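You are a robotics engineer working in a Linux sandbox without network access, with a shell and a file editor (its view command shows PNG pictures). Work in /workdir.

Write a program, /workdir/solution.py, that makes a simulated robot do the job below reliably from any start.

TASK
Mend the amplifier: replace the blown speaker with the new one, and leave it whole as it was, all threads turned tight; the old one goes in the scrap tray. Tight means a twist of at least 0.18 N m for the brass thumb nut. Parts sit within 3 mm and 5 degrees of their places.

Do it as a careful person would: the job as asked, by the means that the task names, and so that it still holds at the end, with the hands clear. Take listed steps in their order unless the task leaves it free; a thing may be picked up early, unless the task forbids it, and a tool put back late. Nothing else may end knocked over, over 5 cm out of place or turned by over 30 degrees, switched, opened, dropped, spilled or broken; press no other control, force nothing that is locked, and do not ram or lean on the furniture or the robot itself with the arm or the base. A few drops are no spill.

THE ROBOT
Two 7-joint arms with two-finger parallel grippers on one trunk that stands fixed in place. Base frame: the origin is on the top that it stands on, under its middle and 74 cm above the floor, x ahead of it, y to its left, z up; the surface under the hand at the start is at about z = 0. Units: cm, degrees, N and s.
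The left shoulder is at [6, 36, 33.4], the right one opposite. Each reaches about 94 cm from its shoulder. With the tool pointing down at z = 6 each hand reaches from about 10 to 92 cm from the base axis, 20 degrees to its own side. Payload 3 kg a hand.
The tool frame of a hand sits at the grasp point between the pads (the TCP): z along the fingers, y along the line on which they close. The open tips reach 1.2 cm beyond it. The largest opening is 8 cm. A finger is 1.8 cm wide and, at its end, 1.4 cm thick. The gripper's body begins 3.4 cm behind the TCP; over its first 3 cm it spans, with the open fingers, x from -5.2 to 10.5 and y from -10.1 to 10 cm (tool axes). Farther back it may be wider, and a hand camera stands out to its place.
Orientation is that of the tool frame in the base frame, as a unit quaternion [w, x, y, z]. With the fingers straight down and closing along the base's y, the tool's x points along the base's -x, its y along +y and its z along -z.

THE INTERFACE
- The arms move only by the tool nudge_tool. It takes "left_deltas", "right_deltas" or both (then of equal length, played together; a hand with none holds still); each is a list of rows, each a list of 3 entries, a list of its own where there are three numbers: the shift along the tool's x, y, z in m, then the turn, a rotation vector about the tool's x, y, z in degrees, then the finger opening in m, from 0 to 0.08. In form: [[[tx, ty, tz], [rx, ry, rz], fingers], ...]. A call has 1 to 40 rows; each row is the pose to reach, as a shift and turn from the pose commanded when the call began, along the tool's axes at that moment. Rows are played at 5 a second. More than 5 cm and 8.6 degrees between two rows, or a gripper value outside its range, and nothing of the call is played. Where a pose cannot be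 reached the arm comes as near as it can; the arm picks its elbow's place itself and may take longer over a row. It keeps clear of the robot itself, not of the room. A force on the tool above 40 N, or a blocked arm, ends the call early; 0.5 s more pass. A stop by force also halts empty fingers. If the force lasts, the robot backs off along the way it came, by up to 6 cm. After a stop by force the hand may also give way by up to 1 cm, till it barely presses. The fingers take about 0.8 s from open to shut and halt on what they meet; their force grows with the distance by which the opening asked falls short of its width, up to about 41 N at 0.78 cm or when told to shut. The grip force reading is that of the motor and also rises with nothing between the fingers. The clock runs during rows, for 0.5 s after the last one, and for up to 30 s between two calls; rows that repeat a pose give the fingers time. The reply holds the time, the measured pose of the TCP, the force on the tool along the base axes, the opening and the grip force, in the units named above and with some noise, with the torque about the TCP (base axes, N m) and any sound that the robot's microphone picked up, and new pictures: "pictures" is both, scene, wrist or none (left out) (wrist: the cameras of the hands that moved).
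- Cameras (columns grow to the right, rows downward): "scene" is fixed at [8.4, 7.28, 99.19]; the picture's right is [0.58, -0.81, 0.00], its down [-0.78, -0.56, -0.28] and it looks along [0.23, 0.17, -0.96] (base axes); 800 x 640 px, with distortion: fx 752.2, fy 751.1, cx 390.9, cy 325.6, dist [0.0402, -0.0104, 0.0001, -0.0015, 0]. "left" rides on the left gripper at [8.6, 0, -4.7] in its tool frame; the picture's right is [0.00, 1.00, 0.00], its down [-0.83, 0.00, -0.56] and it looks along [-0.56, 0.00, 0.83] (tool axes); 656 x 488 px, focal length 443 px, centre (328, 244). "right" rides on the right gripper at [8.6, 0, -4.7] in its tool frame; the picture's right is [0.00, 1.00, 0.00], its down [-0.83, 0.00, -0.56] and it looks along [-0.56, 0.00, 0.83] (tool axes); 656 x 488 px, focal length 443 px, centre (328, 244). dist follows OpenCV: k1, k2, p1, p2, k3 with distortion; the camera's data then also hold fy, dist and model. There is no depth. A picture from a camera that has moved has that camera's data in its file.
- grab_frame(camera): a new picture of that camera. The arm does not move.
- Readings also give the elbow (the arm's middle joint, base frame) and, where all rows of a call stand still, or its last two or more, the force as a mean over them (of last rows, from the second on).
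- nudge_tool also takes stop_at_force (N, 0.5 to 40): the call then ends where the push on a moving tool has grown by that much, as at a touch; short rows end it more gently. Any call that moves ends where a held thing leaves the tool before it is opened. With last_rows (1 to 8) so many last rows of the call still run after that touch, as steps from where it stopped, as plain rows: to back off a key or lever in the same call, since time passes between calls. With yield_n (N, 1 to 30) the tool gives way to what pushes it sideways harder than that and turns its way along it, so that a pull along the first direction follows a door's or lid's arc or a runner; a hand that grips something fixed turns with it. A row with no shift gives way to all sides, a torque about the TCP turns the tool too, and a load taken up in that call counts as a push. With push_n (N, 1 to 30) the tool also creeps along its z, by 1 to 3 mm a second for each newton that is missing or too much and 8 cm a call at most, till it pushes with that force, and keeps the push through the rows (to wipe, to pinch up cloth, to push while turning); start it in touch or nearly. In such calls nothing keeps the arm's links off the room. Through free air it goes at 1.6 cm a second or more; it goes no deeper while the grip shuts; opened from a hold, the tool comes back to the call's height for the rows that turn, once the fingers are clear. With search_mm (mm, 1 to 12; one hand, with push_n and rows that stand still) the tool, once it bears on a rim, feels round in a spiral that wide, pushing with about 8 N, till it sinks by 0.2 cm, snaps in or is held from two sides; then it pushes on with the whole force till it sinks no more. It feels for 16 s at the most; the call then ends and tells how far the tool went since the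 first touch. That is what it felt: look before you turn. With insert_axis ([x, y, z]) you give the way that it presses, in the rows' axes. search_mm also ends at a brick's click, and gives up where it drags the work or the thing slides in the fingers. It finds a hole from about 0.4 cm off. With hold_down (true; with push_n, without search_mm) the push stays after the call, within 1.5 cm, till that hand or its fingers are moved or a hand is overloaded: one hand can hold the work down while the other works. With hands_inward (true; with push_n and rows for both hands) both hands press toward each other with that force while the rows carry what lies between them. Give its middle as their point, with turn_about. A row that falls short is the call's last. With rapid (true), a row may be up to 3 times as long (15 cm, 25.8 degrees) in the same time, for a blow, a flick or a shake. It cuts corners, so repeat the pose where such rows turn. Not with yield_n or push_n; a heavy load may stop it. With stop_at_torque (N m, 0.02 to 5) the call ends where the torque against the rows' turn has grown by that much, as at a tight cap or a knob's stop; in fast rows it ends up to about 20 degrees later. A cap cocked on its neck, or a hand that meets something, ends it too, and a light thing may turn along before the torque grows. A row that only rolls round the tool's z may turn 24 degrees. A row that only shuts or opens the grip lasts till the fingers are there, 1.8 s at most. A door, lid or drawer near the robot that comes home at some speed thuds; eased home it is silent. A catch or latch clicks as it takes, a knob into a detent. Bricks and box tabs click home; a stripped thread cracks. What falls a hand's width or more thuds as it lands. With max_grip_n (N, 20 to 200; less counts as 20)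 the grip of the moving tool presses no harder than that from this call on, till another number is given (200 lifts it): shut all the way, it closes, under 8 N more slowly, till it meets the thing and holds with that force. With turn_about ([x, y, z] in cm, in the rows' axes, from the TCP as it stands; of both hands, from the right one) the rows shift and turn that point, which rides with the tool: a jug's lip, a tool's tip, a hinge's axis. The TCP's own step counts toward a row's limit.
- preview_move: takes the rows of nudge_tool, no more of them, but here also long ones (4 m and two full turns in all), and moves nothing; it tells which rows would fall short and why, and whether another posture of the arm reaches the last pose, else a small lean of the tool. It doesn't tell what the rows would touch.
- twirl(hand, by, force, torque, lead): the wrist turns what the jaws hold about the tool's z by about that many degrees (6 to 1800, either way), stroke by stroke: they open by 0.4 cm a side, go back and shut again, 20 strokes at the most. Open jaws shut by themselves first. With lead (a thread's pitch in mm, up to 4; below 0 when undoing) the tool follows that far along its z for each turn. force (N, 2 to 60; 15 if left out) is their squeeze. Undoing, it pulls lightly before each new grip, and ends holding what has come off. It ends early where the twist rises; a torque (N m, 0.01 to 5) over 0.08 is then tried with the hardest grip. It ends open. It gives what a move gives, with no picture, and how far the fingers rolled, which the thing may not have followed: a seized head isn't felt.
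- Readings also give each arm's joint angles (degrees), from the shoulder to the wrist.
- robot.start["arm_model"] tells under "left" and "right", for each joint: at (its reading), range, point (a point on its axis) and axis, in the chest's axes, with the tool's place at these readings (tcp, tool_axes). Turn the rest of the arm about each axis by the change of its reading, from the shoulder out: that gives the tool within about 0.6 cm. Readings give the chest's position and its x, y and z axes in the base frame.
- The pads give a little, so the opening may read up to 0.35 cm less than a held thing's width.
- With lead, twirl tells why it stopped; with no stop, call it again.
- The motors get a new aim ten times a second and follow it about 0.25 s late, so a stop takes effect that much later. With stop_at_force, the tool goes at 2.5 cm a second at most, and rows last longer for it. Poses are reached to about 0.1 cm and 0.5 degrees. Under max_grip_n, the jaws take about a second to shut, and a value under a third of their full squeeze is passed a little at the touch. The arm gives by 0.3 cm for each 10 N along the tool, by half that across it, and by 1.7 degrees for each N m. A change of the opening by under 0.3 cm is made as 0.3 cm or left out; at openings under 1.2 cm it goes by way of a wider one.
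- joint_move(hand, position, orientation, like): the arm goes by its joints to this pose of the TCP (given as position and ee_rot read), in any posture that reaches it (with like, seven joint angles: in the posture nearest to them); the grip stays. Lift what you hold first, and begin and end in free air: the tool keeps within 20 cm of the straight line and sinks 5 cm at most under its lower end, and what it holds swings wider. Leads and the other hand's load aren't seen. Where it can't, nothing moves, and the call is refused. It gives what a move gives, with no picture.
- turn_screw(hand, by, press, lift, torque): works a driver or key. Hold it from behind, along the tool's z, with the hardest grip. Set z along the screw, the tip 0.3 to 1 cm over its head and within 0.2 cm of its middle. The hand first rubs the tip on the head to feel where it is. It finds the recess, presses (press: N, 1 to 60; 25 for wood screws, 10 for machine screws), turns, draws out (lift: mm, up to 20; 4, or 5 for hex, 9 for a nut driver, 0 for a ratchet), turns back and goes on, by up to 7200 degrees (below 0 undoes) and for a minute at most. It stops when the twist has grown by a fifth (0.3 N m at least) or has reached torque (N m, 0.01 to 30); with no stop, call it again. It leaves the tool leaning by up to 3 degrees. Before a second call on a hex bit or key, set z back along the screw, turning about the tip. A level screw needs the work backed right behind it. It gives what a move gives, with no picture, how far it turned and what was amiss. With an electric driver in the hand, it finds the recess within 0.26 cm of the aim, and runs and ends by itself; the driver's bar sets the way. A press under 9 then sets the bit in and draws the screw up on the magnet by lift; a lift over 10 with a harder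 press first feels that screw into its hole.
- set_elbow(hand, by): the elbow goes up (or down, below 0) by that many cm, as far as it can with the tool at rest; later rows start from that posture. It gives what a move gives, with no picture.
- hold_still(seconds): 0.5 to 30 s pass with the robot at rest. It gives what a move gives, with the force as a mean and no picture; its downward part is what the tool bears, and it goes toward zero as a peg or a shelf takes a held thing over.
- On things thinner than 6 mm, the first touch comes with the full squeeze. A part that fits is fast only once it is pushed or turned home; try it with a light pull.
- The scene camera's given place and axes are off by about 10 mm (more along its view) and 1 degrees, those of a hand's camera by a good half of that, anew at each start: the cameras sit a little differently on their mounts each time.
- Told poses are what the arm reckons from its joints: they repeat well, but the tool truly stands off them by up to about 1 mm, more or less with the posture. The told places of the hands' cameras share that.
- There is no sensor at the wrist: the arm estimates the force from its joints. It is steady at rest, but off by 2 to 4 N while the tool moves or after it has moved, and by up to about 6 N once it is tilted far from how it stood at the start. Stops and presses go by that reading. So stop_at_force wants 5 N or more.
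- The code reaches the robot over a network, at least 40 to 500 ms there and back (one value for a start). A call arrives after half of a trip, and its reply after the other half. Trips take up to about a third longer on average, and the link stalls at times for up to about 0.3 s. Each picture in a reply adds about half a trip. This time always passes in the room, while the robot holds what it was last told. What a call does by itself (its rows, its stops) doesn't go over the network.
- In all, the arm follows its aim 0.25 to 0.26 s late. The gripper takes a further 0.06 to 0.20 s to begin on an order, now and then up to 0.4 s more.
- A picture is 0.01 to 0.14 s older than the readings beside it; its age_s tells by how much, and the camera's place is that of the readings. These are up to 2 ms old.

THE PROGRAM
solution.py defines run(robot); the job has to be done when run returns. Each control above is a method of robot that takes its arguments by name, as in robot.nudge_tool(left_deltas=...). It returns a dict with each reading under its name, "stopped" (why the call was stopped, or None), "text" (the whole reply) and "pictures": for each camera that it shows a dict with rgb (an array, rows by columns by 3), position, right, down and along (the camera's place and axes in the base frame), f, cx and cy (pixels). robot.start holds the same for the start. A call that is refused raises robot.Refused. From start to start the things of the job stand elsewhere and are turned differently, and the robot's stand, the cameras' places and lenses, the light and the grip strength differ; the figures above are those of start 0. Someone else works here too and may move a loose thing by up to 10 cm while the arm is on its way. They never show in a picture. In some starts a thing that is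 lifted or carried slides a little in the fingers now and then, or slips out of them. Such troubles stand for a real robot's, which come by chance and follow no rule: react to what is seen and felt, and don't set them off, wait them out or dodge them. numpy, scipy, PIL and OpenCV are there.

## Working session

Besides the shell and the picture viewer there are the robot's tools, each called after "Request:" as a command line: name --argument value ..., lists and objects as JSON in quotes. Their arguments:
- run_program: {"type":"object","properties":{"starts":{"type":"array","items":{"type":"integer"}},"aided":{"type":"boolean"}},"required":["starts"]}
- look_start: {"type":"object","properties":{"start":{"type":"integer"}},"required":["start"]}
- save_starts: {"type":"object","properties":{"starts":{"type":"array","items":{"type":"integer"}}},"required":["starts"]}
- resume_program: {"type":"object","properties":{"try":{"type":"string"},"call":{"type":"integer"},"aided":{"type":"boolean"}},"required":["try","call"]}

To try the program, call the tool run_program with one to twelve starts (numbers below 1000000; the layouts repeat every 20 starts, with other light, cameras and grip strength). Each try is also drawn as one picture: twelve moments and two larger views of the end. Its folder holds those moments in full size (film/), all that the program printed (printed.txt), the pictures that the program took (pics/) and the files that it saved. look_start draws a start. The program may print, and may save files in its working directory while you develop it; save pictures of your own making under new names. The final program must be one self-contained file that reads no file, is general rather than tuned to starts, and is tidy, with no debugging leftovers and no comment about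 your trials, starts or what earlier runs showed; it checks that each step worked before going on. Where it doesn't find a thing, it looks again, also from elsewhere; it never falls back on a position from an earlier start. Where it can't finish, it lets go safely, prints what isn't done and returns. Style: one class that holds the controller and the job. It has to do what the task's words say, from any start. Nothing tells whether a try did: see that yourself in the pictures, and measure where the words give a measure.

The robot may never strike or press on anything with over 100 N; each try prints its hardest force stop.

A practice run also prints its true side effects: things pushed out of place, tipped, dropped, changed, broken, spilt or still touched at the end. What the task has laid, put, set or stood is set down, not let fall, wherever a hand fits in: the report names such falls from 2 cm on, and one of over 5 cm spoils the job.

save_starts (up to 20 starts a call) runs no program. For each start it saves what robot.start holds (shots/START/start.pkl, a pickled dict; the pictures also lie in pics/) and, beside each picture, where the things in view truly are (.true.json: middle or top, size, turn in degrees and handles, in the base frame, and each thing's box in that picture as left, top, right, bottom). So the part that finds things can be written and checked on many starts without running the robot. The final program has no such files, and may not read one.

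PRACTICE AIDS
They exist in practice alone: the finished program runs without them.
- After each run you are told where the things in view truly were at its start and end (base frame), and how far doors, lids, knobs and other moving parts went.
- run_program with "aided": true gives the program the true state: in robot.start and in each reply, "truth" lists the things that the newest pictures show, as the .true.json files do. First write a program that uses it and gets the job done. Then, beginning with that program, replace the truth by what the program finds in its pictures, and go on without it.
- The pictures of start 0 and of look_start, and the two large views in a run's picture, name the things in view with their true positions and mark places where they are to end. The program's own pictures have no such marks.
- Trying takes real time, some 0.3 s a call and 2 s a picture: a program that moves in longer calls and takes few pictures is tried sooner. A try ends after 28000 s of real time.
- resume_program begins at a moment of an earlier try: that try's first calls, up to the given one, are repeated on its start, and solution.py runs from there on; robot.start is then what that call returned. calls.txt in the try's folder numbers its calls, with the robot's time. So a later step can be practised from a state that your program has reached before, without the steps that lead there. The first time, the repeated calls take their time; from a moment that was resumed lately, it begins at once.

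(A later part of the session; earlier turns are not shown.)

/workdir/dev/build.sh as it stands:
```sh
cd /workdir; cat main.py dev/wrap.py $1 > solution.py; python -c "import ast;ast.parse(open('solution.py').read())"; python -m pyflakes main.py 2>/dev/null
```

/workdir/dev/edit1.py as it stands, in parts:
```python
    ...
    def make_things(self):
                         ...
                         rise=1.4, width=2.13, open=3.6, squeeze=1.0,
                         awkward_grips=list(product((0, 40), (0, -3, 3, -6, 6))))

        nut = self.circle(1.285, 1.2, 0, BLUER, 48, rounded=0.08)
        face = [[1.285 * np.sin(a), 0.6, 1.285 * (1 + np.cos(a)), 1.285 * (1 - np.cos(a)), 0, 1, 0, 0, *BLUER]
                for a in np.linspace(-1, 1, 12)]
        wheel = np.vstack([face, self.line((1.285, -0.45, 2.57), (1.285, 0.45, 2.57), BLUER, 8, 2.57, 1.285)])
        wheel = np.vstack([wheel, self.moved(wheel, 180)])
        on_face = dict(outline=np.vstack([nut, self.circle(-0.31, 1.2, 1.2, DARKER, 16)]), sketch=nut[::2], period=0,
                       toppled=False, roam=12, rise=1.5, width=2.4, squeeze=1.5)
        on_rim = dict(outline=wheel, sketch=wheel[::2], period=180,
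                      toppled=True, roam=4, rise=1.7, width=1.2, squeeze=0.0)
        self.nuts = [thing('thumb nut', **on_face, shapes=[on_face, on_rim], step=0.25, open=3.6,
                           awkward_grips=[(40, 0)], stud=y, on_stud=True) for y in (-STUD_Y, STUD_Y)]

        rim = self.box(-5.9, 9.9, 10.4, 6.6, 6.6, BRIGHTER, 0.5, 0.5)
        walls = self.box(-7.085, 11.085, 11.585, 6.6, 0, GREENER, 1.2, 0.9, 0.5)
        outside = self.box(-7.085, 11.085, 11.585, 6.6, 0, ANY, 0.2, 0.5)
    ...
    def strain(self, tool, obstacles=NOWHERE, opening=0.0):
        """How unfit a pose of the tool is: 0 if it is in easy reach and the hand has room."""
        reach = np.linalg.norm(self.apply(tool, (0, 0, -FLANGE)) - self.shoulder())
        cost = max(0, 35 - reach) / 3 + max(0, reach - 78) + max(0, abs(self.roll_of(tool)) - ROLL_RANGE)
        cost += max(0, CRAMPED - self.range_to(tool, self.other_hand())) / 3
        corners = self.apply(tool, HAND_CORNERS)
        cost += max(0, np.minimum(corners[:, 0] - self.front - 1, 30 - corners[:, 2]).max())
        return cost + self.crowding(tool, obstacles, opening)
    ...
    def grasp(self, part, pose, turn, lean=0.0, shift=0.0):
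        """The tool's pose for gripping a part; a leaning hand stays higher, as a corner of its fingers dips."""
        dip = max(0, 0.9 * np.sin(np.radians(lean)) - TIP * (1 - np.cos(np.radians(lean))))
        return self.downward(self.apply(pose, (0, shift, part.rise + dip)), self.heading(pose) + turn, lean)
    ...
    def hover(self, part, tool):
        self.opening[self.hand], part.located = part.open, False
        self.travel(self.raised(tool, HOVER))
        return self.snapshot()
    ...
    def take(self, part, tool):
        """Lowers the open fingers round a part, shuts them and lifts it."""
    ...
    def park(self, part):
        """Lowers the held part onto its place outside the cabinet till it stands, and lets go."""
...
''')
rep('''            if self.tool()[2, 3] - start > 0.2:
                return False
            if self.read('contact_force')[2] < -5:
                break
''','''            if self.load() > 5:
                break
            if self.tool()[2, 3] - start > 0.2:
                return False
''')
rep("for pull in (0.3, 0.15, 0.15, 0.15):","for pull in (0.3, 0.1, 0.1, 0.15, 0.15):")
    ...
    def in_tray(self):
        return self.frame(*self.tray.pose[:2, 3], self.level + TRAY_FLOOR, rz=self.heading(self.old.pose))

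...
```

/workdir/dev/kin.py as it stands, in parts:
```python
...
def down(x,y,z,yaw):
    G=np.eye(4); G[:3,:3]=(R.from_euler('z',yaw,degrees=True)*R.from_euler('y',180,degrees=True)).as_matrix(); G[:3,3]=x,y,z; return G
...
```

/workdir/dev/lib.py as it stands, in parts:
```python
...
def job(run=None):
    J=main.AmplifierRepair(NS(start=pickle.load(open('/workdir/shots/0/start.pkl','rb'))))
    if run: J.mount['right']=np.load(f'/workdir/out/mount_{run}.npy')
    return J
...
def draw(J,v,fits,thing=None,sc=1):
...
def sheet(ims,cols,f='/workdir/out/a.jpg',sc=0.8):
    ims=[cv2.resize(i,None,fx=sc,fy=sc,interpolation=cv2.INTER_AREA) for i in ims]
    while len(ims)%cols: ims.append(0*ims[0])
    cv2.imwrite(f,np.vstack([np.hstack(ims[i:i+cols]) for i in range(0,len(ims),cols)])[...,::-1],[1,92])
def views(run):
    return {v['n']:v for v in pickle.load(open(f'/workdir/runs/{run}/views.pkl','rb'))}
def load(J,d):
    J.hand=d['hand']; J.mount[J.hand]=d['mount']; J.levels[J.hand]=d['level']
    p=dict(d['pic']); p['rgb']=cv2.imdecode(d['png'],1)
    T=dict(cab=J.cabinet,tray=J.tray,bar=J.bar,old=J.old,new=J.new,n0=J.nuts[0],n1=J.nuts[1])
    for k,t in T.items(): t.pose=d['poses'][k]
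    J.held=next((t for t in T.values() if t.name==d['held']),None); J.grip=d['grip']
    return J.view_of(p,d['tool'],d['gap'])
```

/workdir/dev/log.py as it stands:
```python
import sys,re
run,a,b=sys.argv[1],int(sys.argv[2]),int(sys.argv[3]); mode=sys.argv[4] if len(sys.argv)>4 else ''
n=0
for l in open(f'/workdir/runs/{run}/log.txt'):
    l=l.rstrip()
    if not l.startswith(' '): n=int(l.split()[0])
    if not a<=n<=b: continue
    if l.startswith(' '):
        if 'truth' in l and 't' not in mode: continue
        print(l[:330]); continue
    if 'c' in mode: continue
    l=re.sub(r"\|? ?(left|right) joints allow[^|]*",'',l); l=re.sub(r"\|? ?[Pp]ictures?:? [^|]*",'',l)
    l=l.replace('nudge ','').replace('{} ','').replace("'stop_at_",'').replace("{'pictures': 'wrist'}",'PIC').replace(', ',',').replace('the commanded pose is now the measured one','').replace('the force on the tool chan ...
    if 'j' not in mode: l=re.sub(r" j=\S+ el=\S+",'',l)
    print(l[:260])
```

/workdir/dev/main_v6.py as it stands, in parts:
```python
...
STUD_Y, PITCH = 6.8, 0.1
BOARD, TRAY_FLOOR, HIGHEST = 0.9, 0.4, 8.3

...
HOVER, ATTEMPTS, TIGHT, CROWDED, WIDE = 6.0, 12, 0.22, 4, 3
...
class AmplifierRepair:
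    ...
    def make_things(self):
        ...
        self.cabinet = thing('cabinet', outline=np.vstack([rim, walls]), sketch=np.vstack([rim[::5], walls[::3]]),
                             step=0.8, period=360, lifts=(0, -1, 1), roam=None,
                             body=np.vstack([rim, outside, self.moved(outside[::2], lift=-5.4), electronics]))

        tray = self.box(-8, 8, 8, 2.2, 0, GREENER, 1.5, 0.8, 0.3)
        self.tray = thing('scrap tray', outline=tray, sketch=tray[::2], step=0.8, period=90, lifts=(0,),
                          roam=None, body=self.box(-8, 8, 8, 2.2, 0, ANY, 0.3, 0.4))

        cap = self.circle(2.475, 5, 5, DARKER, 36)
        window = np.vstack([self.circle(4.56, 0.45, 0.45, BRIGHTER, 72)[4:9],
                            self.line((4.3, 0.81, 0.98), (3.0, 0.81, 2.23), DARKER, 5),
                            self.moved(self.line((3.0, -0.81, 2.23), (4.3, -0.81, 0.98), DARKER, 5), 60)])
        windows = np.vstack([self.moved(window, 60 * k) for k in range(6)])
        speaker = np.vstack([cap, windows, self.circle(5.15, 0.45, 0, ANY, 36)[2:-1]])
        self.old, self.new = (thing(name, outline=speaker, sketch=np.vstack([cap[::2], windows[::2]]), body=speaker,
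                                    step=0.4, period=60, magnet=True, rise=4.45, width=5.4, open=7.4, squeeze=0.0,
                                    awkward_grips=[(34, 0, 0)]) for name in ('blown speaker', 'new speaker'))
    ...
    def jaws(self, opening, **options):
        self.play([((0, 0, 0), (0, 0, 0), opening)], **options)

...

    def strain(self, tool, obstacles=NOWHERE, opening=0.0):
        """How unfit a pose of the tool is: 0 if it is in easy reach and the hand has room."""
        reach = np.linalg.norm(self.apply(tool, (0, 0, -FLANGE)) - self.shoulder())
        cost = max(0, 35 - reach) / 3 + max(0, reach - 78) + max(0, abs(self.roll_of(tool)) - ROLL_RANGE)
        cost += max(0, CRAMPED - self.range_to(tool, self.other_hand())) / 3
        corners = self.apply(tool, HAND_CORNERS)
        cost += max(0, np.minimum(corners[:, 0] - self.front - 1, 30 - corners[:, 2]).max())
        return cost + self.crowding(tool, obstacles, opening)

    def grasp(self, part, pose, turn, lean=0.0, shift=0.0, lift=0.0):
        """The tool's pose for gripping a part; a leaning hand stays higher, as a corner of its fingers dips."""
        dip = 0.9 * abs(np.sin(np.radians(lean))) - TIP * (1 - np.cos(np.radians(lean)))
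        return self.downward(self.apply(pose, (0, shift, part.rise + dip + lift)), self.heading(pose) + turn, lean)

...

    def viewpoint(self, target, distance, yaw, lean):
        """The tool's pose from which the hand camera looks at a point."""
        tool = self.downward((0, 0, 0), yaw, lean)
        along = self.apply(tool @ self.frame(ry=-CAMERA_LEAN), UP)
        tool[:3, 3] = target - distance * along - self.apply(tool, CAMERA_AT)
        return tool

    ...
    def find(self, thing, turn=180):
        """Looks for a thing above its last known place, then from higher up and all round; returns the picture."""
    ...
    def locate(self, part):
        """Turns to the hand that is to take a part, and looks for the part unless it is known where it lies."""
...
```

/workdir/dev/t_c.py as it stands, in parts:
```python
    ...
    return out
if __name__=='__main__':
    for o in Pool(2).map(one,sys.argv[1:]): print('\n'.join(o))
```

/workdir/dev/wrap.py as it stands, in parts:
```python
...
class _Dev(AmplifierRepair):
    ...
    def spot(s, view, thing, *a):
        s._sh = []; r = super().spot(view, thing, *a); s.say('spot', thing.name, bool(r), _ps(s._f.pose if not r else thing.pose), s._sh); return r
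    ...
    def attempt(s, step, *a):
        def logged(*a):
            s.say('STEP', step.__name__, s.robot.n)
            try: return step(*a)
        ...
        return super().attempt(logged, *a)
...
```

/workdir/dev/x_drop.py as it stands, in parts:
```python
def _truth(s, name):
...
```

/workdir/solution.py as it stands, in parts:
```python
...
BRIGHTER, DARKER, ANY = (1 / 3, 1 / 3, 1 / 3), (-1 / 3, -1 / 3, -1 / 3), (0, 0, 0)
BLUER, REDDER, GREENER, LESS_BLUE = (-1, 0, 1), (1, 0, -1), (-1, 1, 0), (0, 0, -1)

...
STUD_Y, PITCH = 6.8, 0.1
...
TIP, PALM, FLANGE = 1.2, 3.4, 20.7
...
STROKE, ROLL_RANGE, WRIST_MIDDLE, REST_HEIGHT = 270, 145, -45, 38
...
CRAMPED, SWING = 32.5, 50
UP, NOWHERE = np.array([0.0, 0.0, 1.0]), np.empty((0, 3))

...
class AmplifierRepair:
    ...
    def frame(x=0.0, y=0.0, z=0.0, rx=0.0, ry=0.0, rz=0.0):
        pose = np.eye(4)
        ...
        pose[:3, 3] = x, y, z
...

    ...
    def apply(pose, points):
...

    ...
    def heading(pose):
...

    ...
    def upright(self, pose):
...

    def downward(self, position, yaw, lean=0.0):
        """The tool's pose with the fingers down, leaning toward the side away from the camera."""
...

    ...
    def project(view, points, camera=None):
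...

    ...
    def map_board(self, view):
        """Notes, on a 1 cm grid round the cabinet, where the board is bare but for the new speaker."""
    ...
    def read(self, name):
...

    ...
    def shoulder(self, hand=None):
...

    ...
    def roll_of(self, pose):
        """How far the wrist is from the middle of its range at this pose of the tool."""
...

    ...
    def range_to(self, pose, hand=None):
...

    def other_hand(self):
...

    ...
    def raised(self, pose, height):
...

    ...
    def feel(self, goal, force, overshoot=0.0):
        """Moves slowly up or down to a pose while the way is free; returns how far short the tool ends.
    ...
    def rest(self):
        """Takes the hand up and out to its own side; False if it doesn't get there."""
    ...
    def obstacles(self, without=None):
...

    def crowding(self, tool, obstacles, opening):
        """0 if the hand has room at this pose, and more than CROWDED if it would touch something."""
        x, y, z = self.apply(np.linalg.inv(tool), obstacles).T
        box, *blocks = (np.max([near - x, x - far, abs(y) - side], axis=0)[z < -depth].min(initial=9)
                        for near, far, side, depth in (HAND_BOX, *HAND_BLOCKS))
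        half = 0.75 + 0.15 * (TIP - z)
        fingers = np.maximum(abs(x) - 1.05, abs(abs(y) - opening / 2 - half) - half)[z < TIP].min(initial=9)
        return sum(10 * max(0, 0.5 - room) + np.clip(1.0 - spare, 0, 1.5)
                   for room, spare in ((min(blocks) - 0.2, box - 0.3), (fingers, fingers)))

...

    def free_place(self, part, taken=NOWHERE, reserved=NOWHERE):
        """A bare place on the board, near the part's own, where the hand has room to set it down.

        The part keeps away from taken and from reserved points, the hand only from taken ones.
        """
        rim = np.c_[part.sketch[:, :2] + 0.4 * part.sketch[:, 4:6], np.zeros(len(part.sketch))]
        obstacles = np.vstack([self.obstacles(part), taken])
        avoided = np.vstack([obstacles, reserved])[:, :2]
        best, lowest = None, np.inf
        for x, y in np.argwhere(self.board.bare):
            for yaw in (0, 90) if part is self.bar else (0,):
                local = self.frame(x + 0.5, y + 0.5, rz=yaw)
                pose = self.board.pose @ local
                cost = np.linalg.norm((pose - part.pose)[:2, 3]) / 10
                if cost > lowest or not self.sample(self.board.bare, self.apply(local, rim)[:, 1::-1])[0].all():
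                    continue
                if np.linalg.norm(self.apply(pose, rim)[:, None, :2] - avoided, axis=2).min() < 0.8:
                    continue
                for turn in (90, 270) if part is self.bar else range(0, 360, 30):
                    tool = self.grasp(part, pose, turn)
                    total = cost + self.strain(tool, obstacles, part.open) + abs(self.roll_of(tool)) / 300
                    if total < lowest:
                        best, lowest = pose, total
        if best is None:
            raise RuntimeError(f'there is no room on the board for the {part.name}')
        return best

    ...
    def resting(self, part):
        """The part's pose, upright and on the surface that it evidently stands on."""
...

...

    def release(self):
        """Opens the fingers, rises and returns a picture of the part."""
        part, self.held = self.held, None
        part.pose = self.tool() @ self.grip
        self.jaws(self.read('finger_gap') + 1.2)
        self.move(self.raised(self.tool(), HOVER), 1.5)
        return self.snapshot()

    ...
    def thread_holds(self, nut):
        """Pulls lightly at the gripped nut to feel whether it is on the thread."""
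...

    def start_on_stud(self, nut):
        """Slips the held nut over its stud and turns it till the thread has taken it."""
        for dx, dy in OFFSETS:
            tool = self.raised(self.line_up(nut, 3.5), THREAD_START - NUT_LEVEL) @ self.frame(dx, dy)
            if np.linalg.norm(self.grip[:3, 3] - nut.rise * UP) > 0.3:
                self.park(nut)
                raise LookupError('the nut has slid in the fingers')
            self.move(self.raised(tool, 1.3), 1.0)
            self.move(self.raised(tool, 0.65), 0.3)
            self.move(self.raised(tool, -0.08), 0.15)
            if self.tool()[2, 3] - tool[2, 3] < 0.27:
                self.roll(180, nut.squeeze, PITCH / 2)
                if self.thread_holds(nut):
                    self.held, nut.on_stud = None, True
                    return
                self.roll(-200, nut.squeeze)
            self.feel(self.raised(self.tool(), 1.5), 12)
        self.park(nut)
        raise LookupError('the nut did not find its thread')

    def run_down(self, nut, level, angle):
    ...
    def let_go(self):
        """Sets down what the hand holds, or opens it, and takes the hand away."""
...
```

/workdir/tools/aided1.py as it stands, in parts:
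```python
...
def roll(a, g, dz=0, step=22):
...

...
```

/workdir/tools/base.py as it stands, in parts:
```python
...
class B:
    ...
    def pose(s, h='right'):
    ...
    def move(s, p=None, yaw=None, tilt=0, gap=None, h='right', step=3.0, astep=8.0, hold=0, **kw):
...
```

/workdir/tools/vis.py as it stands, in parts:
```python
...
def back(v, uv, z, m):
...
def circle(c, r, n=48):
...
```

```bash
cd /workdir; python - <<'EOF'
s=open('main.py').read()
s=s.replace("""BLUER, REDDER, GREENER, LESS_BLUE = (-1, 0, 1), (1, 0, -1), (-1, 1, 0), (0, 0, -1)""","""REDDER, GREENER, LESS_YELLOW, LESS_BLUE = (1, 0, -1), (-1, 1, 0), (0, -1, 1), (0, 0, -1)""")
s=s.replace("BLUER","LESS_YELLOW")
open('main.py','w').write(s)
EOF
cat > dev/t_tray.py <<'EOF'
from lib import *
import re
J=job(); ims=[]
def setup(run):
    V=views(run); ns=sorted(V)
    for n in ns:
        d=V[n]
        if d['poses']['tray'] is not None and d['poses']['new'] is not None: break
    prev=ns[ns.index(n)-1]; v=load(J,V[prev]); load(J,d); J.map_board(v); return V
def run_case(run,a,b,key='n0',draw_=True):
    V=setup(run); k=0
    for n,d in V.items():
        if not a<=n<=b: continue
        v=load(J,d); nut=J.nuts[int(key[1])]
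        tr=[t for t in d['truth'] or [] if t['name'].startswith('brass') and 'centre' in t and t['centre'][2]<5]
        guess=J.upright(nut.pose); guess[2,3]=J.level; res=None
        for sh in nut.shapes:
            vars(nut).update(sh); f=J.spot(v,nut,guess,30,180)
            if f: res=(nut.toppled,f.share,nut.pose[:3,3]); break
        print(run,n,[(t['centre'],t['tilt']) for t in tr][:1],res)
        if tr and k<2 and draw_:
            k+=1; u=J.project(v,np.array(tr[0]['centre'])).astype(int); im=draw(J,v,[(nut,nut.pose)] if res else [],sc=3)
            im=cv2.copyMakeBorder(im,200,200,200,200,0); ims.append(im[3*u[1]+50:3*u[1]+350,3*u[0]+50:3*u[0]+350])
if __name__=='__main__':
    run_case('025_start2',86,96); run_case('028_start2',92,102); run_case('024_start2',244,254); run_case('024_start21',258,268)
    sheet(ims,4,sc=1)
EOF
cd dev; time python t_tray.py
```

```text
025_start2 86 [([32.8, 0.1, 1.9], 0)] (False, np.float64(1.0), array([32.82, -0.01,  1.28]))
025_start2 88 [([32.8, 0.1, 1.9], 0)] (False, np.float64(1.0), array([32.82, -0.07,  1.28]))
025_start2 90 [([32.8, 0.1, 1.9], 0)] (False, np.float64(0.734375), array([32.96, -0.33,  0.78]))
025_start2 92 [([32.8, 0.1, 1.9], 0)] (False, np.float64(0.71875), array([32.66,  0.25,  0.79]))
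025_start2 94 [([32.8, 0.1, 1.9], 0)] (False, np.float64(0.828125), array([32.94,  0.03,  1.14]))
025_start2 96 [([32.8, 0.1, 1.9], 0)] (False, np.float64(1.0), array([32.82,  0.02,  1.31]))
028_start2 92 [([43.5, 3.7, 2.5], 90)] None
028_start2 94 [([43.5, 3.7, 2.5], 90)] (True, np.float64(0.8), array([43.54,  3.72,  1.26]))
028_start2 96 [([43.5, 3.7, 2.5], 90)] None
028_start2 98 [([43.5, 3.7, 2.5], 90)] (True, np.float64(0.925), array([43.38,  3.73,  1.24]))
028_start2 100 [([43.5, 3.7, 2.5], 90)] (True, np.float64(0.75), array([43.48,  3.8 ,  1.29]))
028_start2 102 [([43.5, 3.7, 2.5], 90)] (True, np.float64(0.85), array([43.5 ,  3.74,  1.29]))
024_start2 244 [([29.1, 0.0, 3.7], 180)] None
024_start2 246 [([29.1, 0.0, 3.7], 180)] (False, np.float64(0.96875), array([29.11, -0.05,  1.11]))
024_start2 248 [([29.1, 0.0, 3.7], 180)] None
024_start2 250 [([29.1, 0.0, 3.7], 180)] (False, np.float64(0.8333333333333334), array([29.  ,  1.16,  0.95]))
024_start2 252 [([29.1, 0.0, 3.7], 180)] None
024_start2 254 [([29.1, 0.0, 3.7], 180)] None
024_start21 258 [([29.3, 0.2, 3.7], 0)] (False, np.float64(0.8125), array([29.26,  0.1 ,  1.21]))
024_start21 260 [([29.3, 0.2, 3.7], 0)] (False, np.float64(1.0), array([29.25,  0.08,  1.03]))
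024_start21 262 [([29.3, 0.2, 3.7], 0)] (False, np.float64(0.8854166666666667), array([29.38, -0.77,  0.88]))
024_start21 264 [([29.3, 0.2, 3.7], 0)] None
024_start21 266 [([29.3, 0.2, 3.7], 0)] (False, np.float64(1.0), array([29.73,  0.12,  1.39]))
024_start21 268 [([29.3, 0.2, 3.7], 0)] None
real	0m34.095s
user	0m32.665s
sys	0m1.601s
```

View /workdir/out/a.jpg

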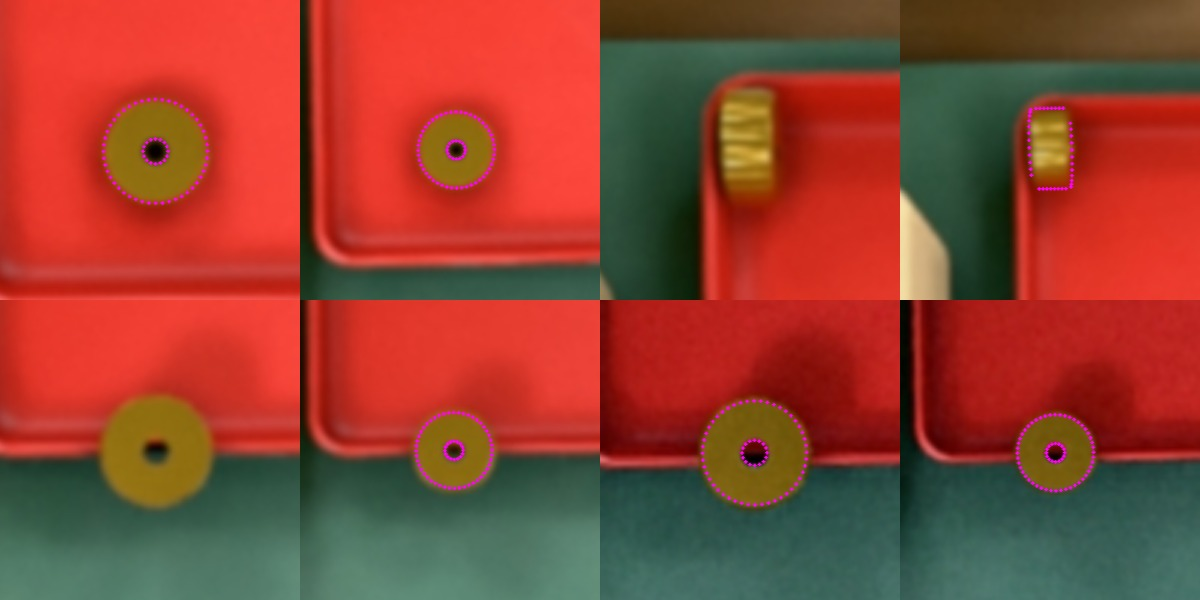

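```bash
cd /workdir; python - <<'EOF'
s=open('main.py').read()
def rep(a,b):
    global s
    assert s.count(a)==1,(s.count(a),a)
    s=s.replace(a,b)
rep("""        on_face = dict(outline=np.vstack([nut, self.circle(-0.31, 1.2, 1.2, DARKER, 16)]), sketch=nut[::2], period=0,
                       toppled=False, lifts=(0, 5.6), roam=12)""","""        on_face = dict(outline=np.vstack([nut, self.circle(-0.31, 1.2, 1.2, DARKER, 16)]), sketch=nut[::2], period=0,
                       toppled=False, lifts=(0, 2.2, 5.6), roam=12)""")
rep("""        half = 0.75 + 0.15 * (TIP - z)
        fingers = np.maximum(abs(x) - 1.05, abs(abs(y) - opening / 2 - half) - half)[z < TIP].min(initial=9)
""","""        fingers = np.maximum(abs(x) - 1.05, abs(y) - opening / 2 - 1.5 - 0.3 * (TIP - z))[z < TIP].min(initial=9)
""")
rep("""    def free_place(self, part, taken=NOWHERE, reserved=NOWHERE):
        \"\"\"A bare place on the board, near the part's own, where the hand has room to set it down.
""","""    def easiest_turn(self, part, pose, obstacles, leans):
        \"\"\"The least strain with which the hand holds a part there at all these leans, and its turn for that.\"\"\"
        return min((sum(self.strain(tool, obstacles, part.open) + abs(self.roll_of(tool)) / 300
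                        for tool in (self.grasp(part, pose, turn, lean) for lean in leans)), turn)
                   for turn in ((90, 270) if part is self.bar else range(0, 360, 30)))

    def free_place(self, part, taken=NOWHERE, reserved=NOWHERE, leans=(0,)):
        \"\"\"A bare place on the board, near the part's own, where the hand has room to set it down.
""")
rep("""                for turn in (90, 270) if part is self.bar else range(0, 360, 30):
                    tool = self.grasp(part, pose, turn)
                    total = cost + self.strain(tool, obstacles, part.open) + abs(self.roll_of(tool)) / 300
                    if total < lowest:
                        best, lowest = pose, total
""","""                cost += self.easiest_turn(part, pose, obstacles, leans)[0]
                if cost < lowest:
                    best, lowest = pose, cost
""")
rep("""            if self.load() > 5:
                break
            if self.tool()[2, 3] - start > 0.2:
                return False
""","""            if self.tool()[2, 3] - start > 0.2:
                return False
            if self.load() > 5:
                break
""")
rep("""            if self.tool()[2, 3] - tool[2, 3] < 0.27:
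                self.roll(180, nut.squeeze, PITCH / 2)
                if self.thread_holds(nut):
                    self.held, nut.on_stud = None, True
                    return
                self.roll(-200, nut.squeeze)
            self.feel(self.raised(self.tool(), 1.5), 12)
        self.park(nut)
        raise LookupError('the nut did not find its thread')
""","""            slipped_over = self.tool()[2, 3] - tool[2, 3] < 0.27
            if slipped_over and (self.thread_takes(nut) or self.thread_takes(nut, deeper=0.55)):
                self.held, nut.on_stud = None, True
                return
            self.feel(self.raised(self.tool(), 1.5), 12)
            if slipped_over:
                self.turn_over(nut)
                raise LookupError('the thread did not take the nut that way up')
        self.park(nut)
        raise LookupError('the nut did not find its stud')
""")
rep("""    def start_on_stud(self, nut):""","""    def thread_takes(self, nut, deeper=0.0):
        \"\"\"Gives the nut half a turn on its stud; for a deeper try it is first turned back.\"\"\"
        if deeper:
            self.roll(-180, nut.squeeze, deeper)
        self.roll(180, nut.squeeze, PITCH / 2)
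        return self.thread_holds(nut)

    def start_on_stud(self, nut):""")
rep("""    def release(self):""","""    def turn_over(self, nut):
        \"\"\"Sets the held nut down, rocks it onto its rim and from there onto its other face.\"\"\"
        nut.place = self.free_place(nut, leans=ROCKING)
        self.park(nut)
        place = self.resting(nut)
        facing = place @ self.frame(rz=self.easiest_turn(nut, place, self.obstacles(nut), ROCKING)[1])

        def round_middle(x, height, lean, depth):
            return facing @ self.downward((x, 0, height), 0, lean) @ self.frame(z=-depth)

        for height, depth, lean in ((0.6, 1.05, ROCKING[1]), (1.285, 0.6, 30)):
            tool = round_middle(0, height, ROCKING[0], depth)
            self.hover(nut, tool)
            self.take(nut, tool)
            tool = round_middle(-0.3, 1.4, lean, depth)
            self.move(self.raised(tool, 2.5))
            self.feel(tool, 6, 0.15)
            self.release()
            nut.pose = place

    def release(self):""")
rep("""UP, NOWHERE =""","""# The leans between which the hand can rock a nut on the board.
ROCKING = (-23, 53)
UP, NOWHERE =""")
open('main.py','w').write(s)
EOF
awk 'length>120{print FILENAME": "FNR}' main.py
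cat > dev/t_flip.py <<'EOF'
from t_tray import *
V=setup('016_start24'); ns=sorted(V)
for n in ns:
    d=V[n]
    if d['held']=='thumb nut' and d['poses']['old'][1,3]<3:
        load(J,d); i=int(np.linalg.norm(d['poses']['n1'][:2,3]-d['tool'][:2,3])<0) 
        for nut in J.nuts:
            t=time.time(); p=J.free_place(nut,leans=main.ROCKING); c,turn=J.easiest_turn(nut,p,J.obstacles(nut),main.ROCKING)
            print(n,nut.pose[:3,3],p[:3,3],c,J.heading(p)+turn,[round(J.roll_of(J.grasp(nut,p,turn,l))) for l in main.ROCKING],time.time()-t)
EOF
cd dev; python t_flip.py
```

```text
249 [25.91 -5.15  0.91] [20.01 -9.16  0.9 ] 2.399410425048053 150.0872025873637 [43, 43] 0.5736021995544434
249 [23.92 -9.24  0.9 ] [20.01 -9.16  0.9 ] 2.399410425048053 150.0872025873637 [43, 43] 0.48007869720458984
283 [25.96 -5.15  0.9 ] [20.01 -9.16  0.9 ] 2.399410425048053 150.0872025873637 [43, 43] 0.5426337718963623
283 [29.86 25.53  7.98] [20.01 -9.16  0.9 ] 2.399410425048053 150.0872025873637 [43, 43] 2.269286632537842
```

```bash
cd /workdir; python - <<'EOF'
s=open('main.py').read()
def rep(a,b):
    global s
    assert s.count(a)==1,(s.count(a),a)
    s=s.replace(a,b)
rep("""        reach = np.linalg.norm(self.apply(tool, (0, 0, -FLANGE)) - self.shoulder())
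        cost = max(0, 35 - reach) / 3 + max(0, reach - 78) + max(0, abs(self.roll_of(tool)) - ROLL_RANGE)
        cost += max(0, CRAMPED - self.range_to(tool, self.other_hand())) / 3
""","""        wrist = self.apply(tool, (0, 0, -FLANGE))
        reach = np.linalg.norm(wrist - self.shoulder())
        cost = max(0, 35 - reach) / 3 + max(0, reach - 78) + max(0, abs(self.roll_of(tool)) - ROLL_RANGE)
        cost += max(0, CRAMPED - self.range_to(tool, self.other_hand()), 16 - np.hypot(*wrist[:2])) / 3
""")
open('main.py','w').write(s)
EOF
cd dev; python t_flip.py; cd ..; cat > dev/x_turn.py <<'EOF'

def _mend(s):
    s.attempt(s.survey); s.attempt(s.plan_places)
    nut = s.nuts[0]
    s.attempt(s.take_off_nut, nut)
    s.old.pose = s.in_tray()
    try:
        for k in range(3):
            s.attempt(s.pick, nut, nut.place)
            print('turn', s.robot.n)
            try: s.turn_over(nut)
            except LookupError as e: print(e)
            print('   after', s.robot.n, _truth(s, 'brass'), nut.place[:3, 3])
        s.attempt(s.fit_nut, nut); s.attempt(s.tighten_nut, nut)
    except RuntimeError as e: print(e); s.let_go()
    s.rest()
_Dev.mend = _mend
EOF
sh dev/build.sh "dev/x_drop.py dev/x_turn.py"
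```

```text
249 [25.91 -5.15  0.91] [20.01 -9.16  0.9 ] 5.81416262097404 150.0872025873637 [43, 43] 2.2550907135009766
249 [23.92 -9.24  0.9 ] [20.01 -9.16  0.9 ] 5.233256793899139 120.0872025873637 [13, 13] 2.0351877212524414
283 [25.96 -5.15  0.9 ] [20.01 -9.16  0.9 ] 5.347327492554614 120.0872025873637 [13, 13] 2.369978666305542
283 [29.86 25.53  7.98] [20.01 -9.16  0.9 ] 5.347327492554614 120.0872025873637 [13, 13] 2.218538522720337
```

Request:
run_program --starts '[9]' --aided true

```text
start 9: the program ran to its end; ended at 555 s after 288 calls; force stops 0; side effects: none; picture: runs/029_start9/film.png
truly, at the start (base frame, cm): new speaker middle [41.6, 47.3, 3.4], turned -98.0 degrees; clamp bar middle [30.0, 19.0, 7.6], turned -90.0 degrees; brass thumb nut middle [30.0, 25.8, 8.6], turned -90.0 degrees; brass thumb nut middle [30.0, 12.2, 8.6], turned -90.0 degrees; blown speaker middle [30.4, 19.0, 4.6], turned -90.0 degrees; scrap tray top [37.0, -3.2, 1.3], turned -90.0 degrees; drum pad set volume knob middle [81.1, -7.0, 8.4], turned to 0.0 degrees (shut 0.0, open 270.0); speaker change leaflet middle [59.8, 20.3, 13.3], turned -89.0 degrees; practice amplifier cabinet middle [32.7, 19.0, 4.9], turned -90.0 degrees; drum pad set power switch middle [80.6, -22.0, 9.0], turned to -0.0 degrees (shut 0.0, open 36.0); amplifier work board middle [32.0, 19.0, 0.5], turned -90.0 degrees; drum pad set middle [93.0, -3.0, 4.8], turned -90.0 degrees; snare pad middle [95.0, 12.0, 8.5], slid to -0.0 (shut 0.0, open 0.3); tom pad middle [98.5, -4.5, 8.5], slid to -0.0 (shut 0.0, open 0.3); blue pedal lead middle [31.4, 65.3, 0.4]; scrap tray middle [37.0, -3.2, 2.0], turned -90.0 degrees
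truly, at the end (base frame, cm): new speaker middle [41.6, 47.3, 3.4], turned -98.0 degrees; clamp bar middle [30.0, 18.9, 7.6], turned -90.0 degrees; brass thumb nut middle [30.0, 25.7, 8.6], turned -90.0 degrees; brass thumb nut middle [20.6, -9.0, 1.5], turned -3.0 degrees; blown speaker middle [30.4, 18.9, 4.6], turned -90.0 degrees; scrap tray top [37.0, -3.2, 1.3], turned -90.0 degrees; scrap tray middle [37.0, -3.2, 2.0], turned -90.0 degrees; yellow pedal lead middle [31.4, -27.3, 0.4]; green patch plug middle [20.5, -33.6, 0.7], turned -90.0 degrees; green pedal lead middle [31.4, -35.7, 0.4]; practice amplifier cabinet middle [32.6, 18.9, 4.9], turned -90.0 degrees; amplifier work board middle [32.0, 19.0, 0.5], turned -90.0 degrees; blue pedal lead middle [31.4, 65.3, 0.4]; red pedal lead middle [31.4, 73.7, 0.4]; blue patch plug middle [20.5, 67.4, 0.7], turned -90.0 degrees; blue patch plug middle [20.5, 63.2, 0.7], turned -90.0 degrees
truly, parts that move: drum pad set volume knob turns from 0 (shut) to 270 (open) degrees: 0 at the start, 0 to 0 on the way, 0 at the end; drum pad set power switch turns from 0 (shut) to 36 (open) degrees: -0 at the start, -0 to -0 on the way, -0 at the end; snare pad slides from 0 (shut) to 3 (open) mm: -0 at the start, -0 to -0 on the way, -0 at the end; tom pad slides from 0 (shut) to 3 (open) mm: -0 at the start, -0 to -0 on the way, -0 at the end; cymbal pad slides from 0 (shut) to 3 (open) mm: -0 at the start, -0 to -0 on the way, -0 at the end
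turn 81
   after 114 [([30.0, 25.7, 8.6], -90.0, 0), ([18.7, -7.6, 1.5], 143.0, 180)] [18.87 -8.    0.88]
at call 124 pick: The fingers missed the thumb nut.
turn 133
   after 166 [([30.0, 25.7, 8.6], -90.0, 0), ([18.6, -7.7, 1.5], -63.0, 0)] [18.87 -8.    0.88]
turn 175
the thumb nut is stuck
   after 208 [([30.0, 25.7, 8.6], -90.0, 0), ([18.8, -8.0, 2.1], 50.0, 90)] [18.87 -8.    0.88]
at call 214 fit_nut: The arm could not go down.
at call 220 fit_nut: The arm could not go down.
at call 226 fit_nut: The arm could not go down.
at call 235 fit_nut: The thumb nut lay where the fingers could not take it.
at call 241 fit_nut: The arm could not go down.
at call 247 fit_nut: The arm could not go down.
at call 253 fit_nut: The arm could not go down.
at call 259 fit_nut: The arm could not go down.
at call 265 fit_nut: The arm could not go down.
at call 271 fit_nut: The arm could not go down.
at call 277 fit_nut: The arm could not go down.
at call 283 fit_nut: The arm could not go down.
a step failed again and again
cpu 33
```

```bash
cd /workdir; python dev/log.py 029_start9 88 124 j | grep -v "PIC" | cut -c1-230; echo; python dev/log.py 029_start9 196 214 j | grep -v "PIC" | cut -c1-300
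```

```text
88 t=206.4 r n=1 p=[18.91,-8.03,2.36] F=[-0.3,0.8,0.8] M=[-0.05,-0.01,0.0] gap=3.64 g=0.1 j=[-55,-24,140,160,84,15,-66] el=[0,-18,60]
89 t=208.1 r n=5 p=[18.91,-7.97,8.37] F=[0.1,-0.4,-0.3] M=[0.12,0.06,-0.04] gap=3.64 g=0.1 j=[-9,-9,86,170,43,14,-34] el=[3,-27,65]
   # spot thumb nut True [18.84 -7.99  0.77][   0.    -0.3 -120.2] ['1.00/64']
91 t=210.2 r n=2 p=[18.92,-7.96,12.17] F=[-1.6,0.3,-0.5] M=[0.06,-0.25,0.01] gap=3.64 g=0.1 j=[11,-24,68,169,50,30,-38] el=[-5,-30,64]
92 t=212.9 r n=10 p=[19.06,-8.31,12.17] F=[1.6,-0.5,1.1] M=[0.09,-0.04,-0.12] gap=3.64 g=0.1 j=[31,-16,38,171,80,28,-126] el=[1,-33,66]
93 t=215.6 r n=10 {force': 12} p=[19.07,-8.37,8.46] F=[1.4,0.8,2.2] M=[-0.03,0.04,0.05] gap=3.64 g=0.1 j=[30,-2,39,167,91,19,-140] el=[8,-29,65]
95 t=220.2 r n=15 {force': 8} p=[19.08,-8.4,2.43] F=[0.3,0.3,1.8] M=[0.02,-0.21,0.03] gap=3.64 g=0.0 j=[32,18,32,157,115,11,-172] el=[17,-24,61]
96 t=221.8 r n=1 p=[19.05,-8.41,2.44] F=[0.9,0.7,0.1] M=[0.02,-0.03,0.0] gap=2.35 g=36.8 j=[33,18,32,157,116,11,-173] el=[17,-23,61]
97 t=224.1 r n=8 {force': 14} p=[19.04,-8.42,5.24] F=[0.9,0.4,-1.4] M=[-0.13,0.0,0.03] gap=2.35 g=36.7 j=[30,9,37,162,105,13,-157] el=[14,-26,63]
98 t=227.3 r n=10 p=[18.6,-7.55,5.4] F=[-1.0,1.1,1.2] M=[0.17,0.14,0.03] gap=2.35 g=36.4 j=[114,22,-32,147,-20,53,-22] el=[2,-18,60] right hand out of reach,approached as far as the arm can: row 10 (row 10: the arm would meet the 
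99 t=231.9 r n=14 {force': 6} p=[18.61,-7.51,2.89] F=[-1.0,-0.1,5.3] M=[0.24,-0.06,0.06] gap=2.35 g=36.0 j=[77,27,4,140,-36,64,-7] el=[10,-15,58]
100 t=233.3 r n=1 p=[18.62,-7.52,2.89] F=[-1.5,0.5,0.9] M=[0.25,0.0,0.12] gap=3.53 g=0.0 j=[76,27,4,141,-36,64,-7] el=[10,-15,58]
101 t=235.0 r n=5 p=[18.59,-7.55,8.74] F=[0.2,-0.5,-1.7] M=[0.03,-0.01,-0.1] gap=3.53 g=0.1 j=[76,16,6,144,-33,70,-12] el=[9,-19,61]
103 t=237.1 r n=2 p=[18.58,-7.56,12.24] F=[-1.0,0.1,-1.7] M=[0.03,-0.22,0.07] gap=3.53 g=0.1 j=[75,11,7,145,-32,74,-14] el=[9,-22,63]
104 t=240.3 r n=10 p=[18.93,-8.15,12.13] F=[-0.2,-0.2,1.7] M=[0.13,-0.08,-0.02] gap=3.53 g=0.0 j=[63,-13,5,172,74,20,-122] el=[6,-35,66]
105 t=242.7 r n=9 {force': 12} p=[19.02,-8.21,8.73] F=[-0.4,-0.3,1.6] M=[0.03,-0.19,-0.05] gap=3.53 g=0.3 j=[64,-2,5,167,90,18,-139] el=[8,-29,65]
107 t=247.6 r n=16 {force': 8} p=[18.91,-8.21,2.65] F=[0.0,1.2,0.6] M=[-0.02,-0.17,-0.13] gap=3.53 g=0.0 j=[64,14,4,159,112,19,-163] el=[12,-22,62]
108 t=248.8 r n=1 p=[18.91,-8.23,2.66] F=[-0.5,0.7,1.5] M=[-0.02,-0.18,-0.12] gap=2.35 g=30.6 j=[64,14,4,159,112,19,-163] el=[12,-22,62]
109 t=250.9 r n=7 {force': 14} p=[18.91,-8.29,5.52] F=[0.3,-0.9,0.8] M=[0.03,0.01,0.11] gap=2.35 g=30.4 j=[63,7,5,163,103,18,-152] el=[11,-25,64]
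110 t=253.3 r n=7 p=[18.83,-7.89,5.28] F=[-0.7,-0.1,-0.6] M=[0.04,-0.14,-0.07] gap=2.35 g=30.0 j=[126,16,-48,157,-14,35,-30] el=[3,-21,62]
111 t=256.8 r n=14 {force': 6} p=[18.87,-7.97,2.72] F=[-1.2,1.1,0.0] M=[-0.08,-0.03,0.02] gap=2.35 g=30.3 j=[121,22,-42,156,-9,30,-33] el=[2,-18,60]
112 t=258.1 r n=1 p=[18.87,-8.0,2.59] F=[-0.9,0.8,0.4] M=[0.07,-0.02,-0.03] gap=3.56 g=0.0 j=[121,23,-42,156,-9,30,-33] el=[2,-18,60]
113 t=260.0 r n=5 p=[18.87,-8.02,8.6] F=[-1.4,-0.1,-1.0] M=[-0.06,-0.07,0.04] gap=3.56 g=0.0 j=[130,6,-56,158,-23,42,-25] el=[6,-25,64]
   # STEP pick 114
115 t=262.0 r n=2 p=[18.87,-8.04,12.19] F=[0.1,0.7,-0.7] M=[0.05,0.0,0.06] gap=3.56 g=0.1 j=[130,-6,-56,158,-33,53,-19] el=[10,-30,65]
116 t=263.7 r n=5 p=[18.77,-3.43,26.16] F=[-0.7,-0.2,-0.9] M=[-0.12,-0.04,0.03] gap=3.56 g=0.0 j=[129,-14,-54,137,-17,86,-4] el=[13,-34,65]
   # spot thumb nut True [18.61 -7.73  0.72][   0.     0.  -120.2] ['1.00/64']
118 t=267.2 r n=7 p=[18.59,-7.81,12.2] F=[0.6,0.1,-0.5] M=[0.05,0.05,0.07] gap=3.56 g=0.0 j=[119,-24,-67,169,-48,30,-11] el=[17,-41,64]
119 t=269.9 r n=10 {force': 12} p=[18.66,-7.73,8.4] F=[0.2,0.4,1.1] M=[0.06,-0.03,-0.02] gap=3.56 g=0.0 j=[140,-9,-86,170,-38,14,-18] el=[15,-32,65]
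   # spot thumb nut True [18.61 -7.72  0.96][  -0.1    0.  -120.2] ['1.00/64']
121 t=275.2 r n=16 {force': 8} p=[18.62,-7.65,2.35] F=[-1.4,0.4,1.0] M=[-0.02,-0.18,-0.2] gap=3.56 g=0.0 j=[100,18,-17,161,72,5,-98] el=[5,-18,61]
122 t=276.5 r n=1 p=[18.61,-7.66,2.35] F=[-1.3,0.4,1.1] M=[-0.03,-0.17,-0.19] gap=1.46 g=0.1 j=[100,18,-17,161,72,5,-98] el=[5,-19,61]
123 t=277.8 r n=1 p=[18.61,-7.66,2.34] F=[-1.4,0.5,1.0] M=[-0.03,-0.18,-0.18] gap=3.56 g=0.0 j=[100,18,-17,161,72,5,-98] el=[5,-18,61]
124 t=280.1 r n=3 p=[18.59,-7.67,8.4] F=[0.0,0.5,1.1] M=[0.05,0.05,0.01] gap=3.56 g=0.1 j=[100,-3,-37,172,-10,10,-37] el=[10,-30,65]
   # TROUBLE LookupError('the fingers missed the thumb nut')
   # STEP pick 124

197 t=438.4 r n=2 p=[18.53,-7.72,12.2] F=[0.5,1.3,1.0] M=[0.04,0.1,-0.25] gap=3.67 g=0.1 j=[127,8,-40,152,-40,64,-22] el=[4,-24,64]
198 t=441.0 r n=10 p=[19.06,-8.17,12.2] F=[0.5,0.1,0.5] M=[-0.09,0.07,0.12] gap=3.67 g=0.0 j=[120,-35,-86,172,-38,21,-66] el=[22,-47,60]
199 t=443.5 r n=9 {force': 12} p=[19.07,-8.16,8.68] F=[-0.4,-0.1,2.4] M=[-0.06,-0.17,-0.05] gap=3.67 g=0.1 j=[137,-27,-101,172,-31,10,-73] el=[23,-41,61]
201 t=447.5 r n=15 {force': 8} p=[19.16,-8.18,4.53] F=[-0.5,0.7,1.8] M=[-0.1,-0.05,-0.09] gap=3.67 g=0.1 j=[163,-28,-127,170,-30,0,-76] el=[26,-35,59]| stops so far: 1 | stopped in row 12 (right hand): the arm was blocked (arm near the robot's body); 
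202 t=449.2 r n=5 {force': 8} p=[19.04,-8.19,2.72] F=[0.2,0.0,0.4] M=[0.02,0.04,-0.03] gap=3.67 g=0.0 j=[164,-37,-137,161,-76,4,-41] el=[30,-37,55]| stops so far: 1
203 t=450.3 r n=1 p=[19.03,-8.2,2.72] F=[-0.1,-0.5,1.4] M=[-0.03,0.01,-0.02] gap=2.35 g=32.7 j=[164,-37,-137,161,-76,4,-41] el=[30,-37,55]| stops so far: 1
204 t=452.1 r n=7 {force': 14} p=[19.03,-8.24,4.68] F=[1.3,-1.1,0.0] M=[0.01,0.09,-0.03] gap=2.35 g=33.3 j=[151,-39,-125,164,-74,12,-43] el=[30,-42,55] right hand out of reach,approached as far as the arm can: row 6 (row 6: the arm would meet the robot's body;
205 t=453.8 r n=5 {force': 14} p=[19.01,-8.18,2.73] F=[-0.3,0.7,1.5] M=[-0.11,-0.08,-0.03] gap=2.35 g=32.9 j=[150,-48,-128,160,-87,17,-35] el=[32,-44,51]| stops so far: 1
206 t=454.9 r n=1 p=[19.01,-8.17,2.71] F=[-0.2,0.6,1.2] M=[-0.15,-0.02,-0.05] gap=3.56 g=0.1 j=[150,-48,-128,160,-87,17,-35] el=[32,-44,51]| stops so far: 1
207 t=456.0 r n=5 p=[19.03,-8.21,4.61] F=[-0.4,-0.7,1.2] M=[0.13,-0.21,-0.07] gap=3.56 g=0.0 j=[144,-47,-122,162,-82,20,-39] el=[31,-46,52] right hand out of reach,approached as far as the arm can: row 2 (row 2: the arm would meet the robot's body; short by 0.
   # STEP fit_nut 208
209 t=457.9 r n=3 p=[19.0,-8.19,4.69] F=[0.5,-1.3,1.2] M=[0.08,-0.1,-0.09] gap=3.56 g=0.0 j=[144,-47,-121,163,-82,20,-40] el=[31,-46,52] right hand out of reach,approached as far as the arm can: row 1 (row 1: the arm would meet the robot's body; short by 2.4 c
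210 t=458.8 r n=14 p=[19.0,-8.18,4.69] F=[0.5,-1.2,1.2] M=[0.06,-0.09,-0.08] gap=3.56 g=0.0 j=[144,-47,-122,163,-82,20,-40] el=[31,-46,52] right hand out of reach,approached as far as the arm can: row 1 (row 1: the arm would meet the robot's body; short by 1.6
   # spot thumb nut False [19.16 -8.32  0.97][ -0.   -0.  -70.2] ['0.42/64', '0.17/64', '0.20/64', '0.19/64', '0.26/57', '0.14/58', '0.08/49', '0.12/64', '0.10/12', '0.00/4', '0.00/5', '0.00/5', '0.11/64']
   # spot thumb nut True [18.7  -7.92  0.8 ][   0.     0.2 -130.4] ['0.72/40', '0.12/40', '0.12/40', '0.04/26', '0.35/40']
212 t=462.5 r n=3 p=[19.08,-8.17,4.78] F=[2.6,0.5,5.1] M=[-0.07,-0.12,-0.06] gap=0.0 g=28.5 j=[144,-47,-121,163,-81,20,-40] el=[31,-46,52] right hand out of reach,approached as far as the arm can: row 1 (row 1: the arm would meet the robot's body; short by 2.5
213 t=463.4 r n=5 p=[19.08,-8.17,4.78] F=[2.5,0.6,5.0] M=[-0.07,-0.13,-0.05] gap=0.0 g=28.1 j=[144,-47,-121,163,-81,20,-40] el=[31,-46,52] right hand out of reach,approached as far as the arm can: row 1 (row 1: the arm would meet the robot's body; short by 1.5
214 t=464.5 r n=5 {force': 12} p=[19.0,-8.04,4.79] F=[0.0,-0.4,1.4] M=[0.07,-0.02,0.05] gap=0.0 g=29.4 j=[145,-45,-120,162,-82,21,-37] el=[31,-45,53] right hand out of reach,approached as far as the arm can: row 2 (row 2: the arm would meet the robot's body; s
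   # TROUBLE LookupError('the arm could not go down')
   # STEP fit_nut 214
```

```bash
cd /workdir; python - <<'EOF'
s=open('main.py').read(); old=open('dev/main_v6.py').read()
def rep(a,b):
    global s
    assert s.count(a)==1,(s.count(a),a)
    s=s.replace(a,b)
def between(t,a,b): i=t.index(a); return t[i:t.index(b,i)]
rep(between(s,"    def easiest_turn","    def viewpoint"),between(old,"    def free_place","    def viewpoint"))
rep(between(s,"    def strain","    def grasp"),between(old,"    def strain","    def grasp"))
rep("""# The leans between which the hand can rock a nut on the board.
ROCKING = (-23, 53)
""","")
s=s.replace("lifts=(0, 2.2, 5.6)","lifts=(0, 2.2, 5.4)")
rep("BOARD, TRAY_FLOOR, HIGHEST = 0.9, 0.4, 8.3","BOARD, TRAY_FLOOR, MAGNET_TOP, HIGHEST = 0.9, 0.4, 5.0, 8.3")
rep("cap = self.circle(2.475, 5, 5, DARKER, 36)","cap = self.circle(2.475, MAGNET_TOP, MAGNET_TOP, DARKER, 36)")
rep(between(s,"    def turn_over","    def release"),'''    def turn_over(self, nut):
        """Rocks the held nut onto its rim and on to its other face, up on the scrapped speaker where there is room."""
        self.find(self.old)
        nut.place = stand = self.raised(self.resting(self.old), MAGNET_TOP)
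        self.park(nut)
        obstacles = self.obstacles(nut)

        def round_middle(yaw, lean, height, depth):
            return self.downward(stand[:3, 3] + height * UP, yaw, lean) @ self.frame(z=-depth)

        def cost(yaw):
            return sum(self.strain(tool, obstacles, nut.open) + (self.roll_of(tool) / 200) ** 2
                       for tool in (round_middle(yaw, lean, 1, 1) for lean in (-23, 60)))

        yaw = min(range(0, 360, 15), key=cost)
        for lean, height, depth in ((60, 0.6, 1.05), (35, 1.285, 0.6)):
            before, after = round_middle(yaw, -23, height, depth), round_middle(yaw, lean, 1.35, depth)
            self.move(self.raised(before, 1.5))
            self.take(nut, before)
            self.move(self.raised(after, 2.5))
            self.feel(after, 6, 0.15)
            self.held = None
            self.jaws(nut.open)
        self.move(self.raised(self.tool(), HOVER))

''')
open('main.py','w').write(s)
EOF
awk 'length>120{print FILENAME": "FNR}' main.py
cat > dev/x_turn.py <<'EOF'

def _mend(s):
    s.attempt(s.survey); s.attempt(s.plan_places)
    nut = s.nuts[0]
    s.attempt(s.take_off_nut, nut); s.attempt(s.take_off_nut, s.nuts[1]); s.attempt(s.put_aside, s.bar); s.attempt(s.scrap_old)
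    s.attempt(s.fit_part, s.new); s.attempt(s.fit_part, s.bar)
    try:
        for k in range(3):
            s.attempt(s.pick, nut, nut.place)
            print('turn', s.robot.n)
            try: s.turn_over(nut)
            except LookupError as e: print(e)
            s.locate(nut)
            print('   after', s.robot.n, _truth(s, 'brass'), nut.place[:3, 3], nut.pose[:3, 3])
        s.attempt(s.fit_nut, nut); s.attempt(s.tighten_nut, nut)
    except RuntimeError as e: print(e); s.let_go()
    s.rest()
_Dev.mend = _mend
EOF
sh dev/build.sh "dev/x_drop.py dev/x_turn.py"
```

```text
(no output)
```

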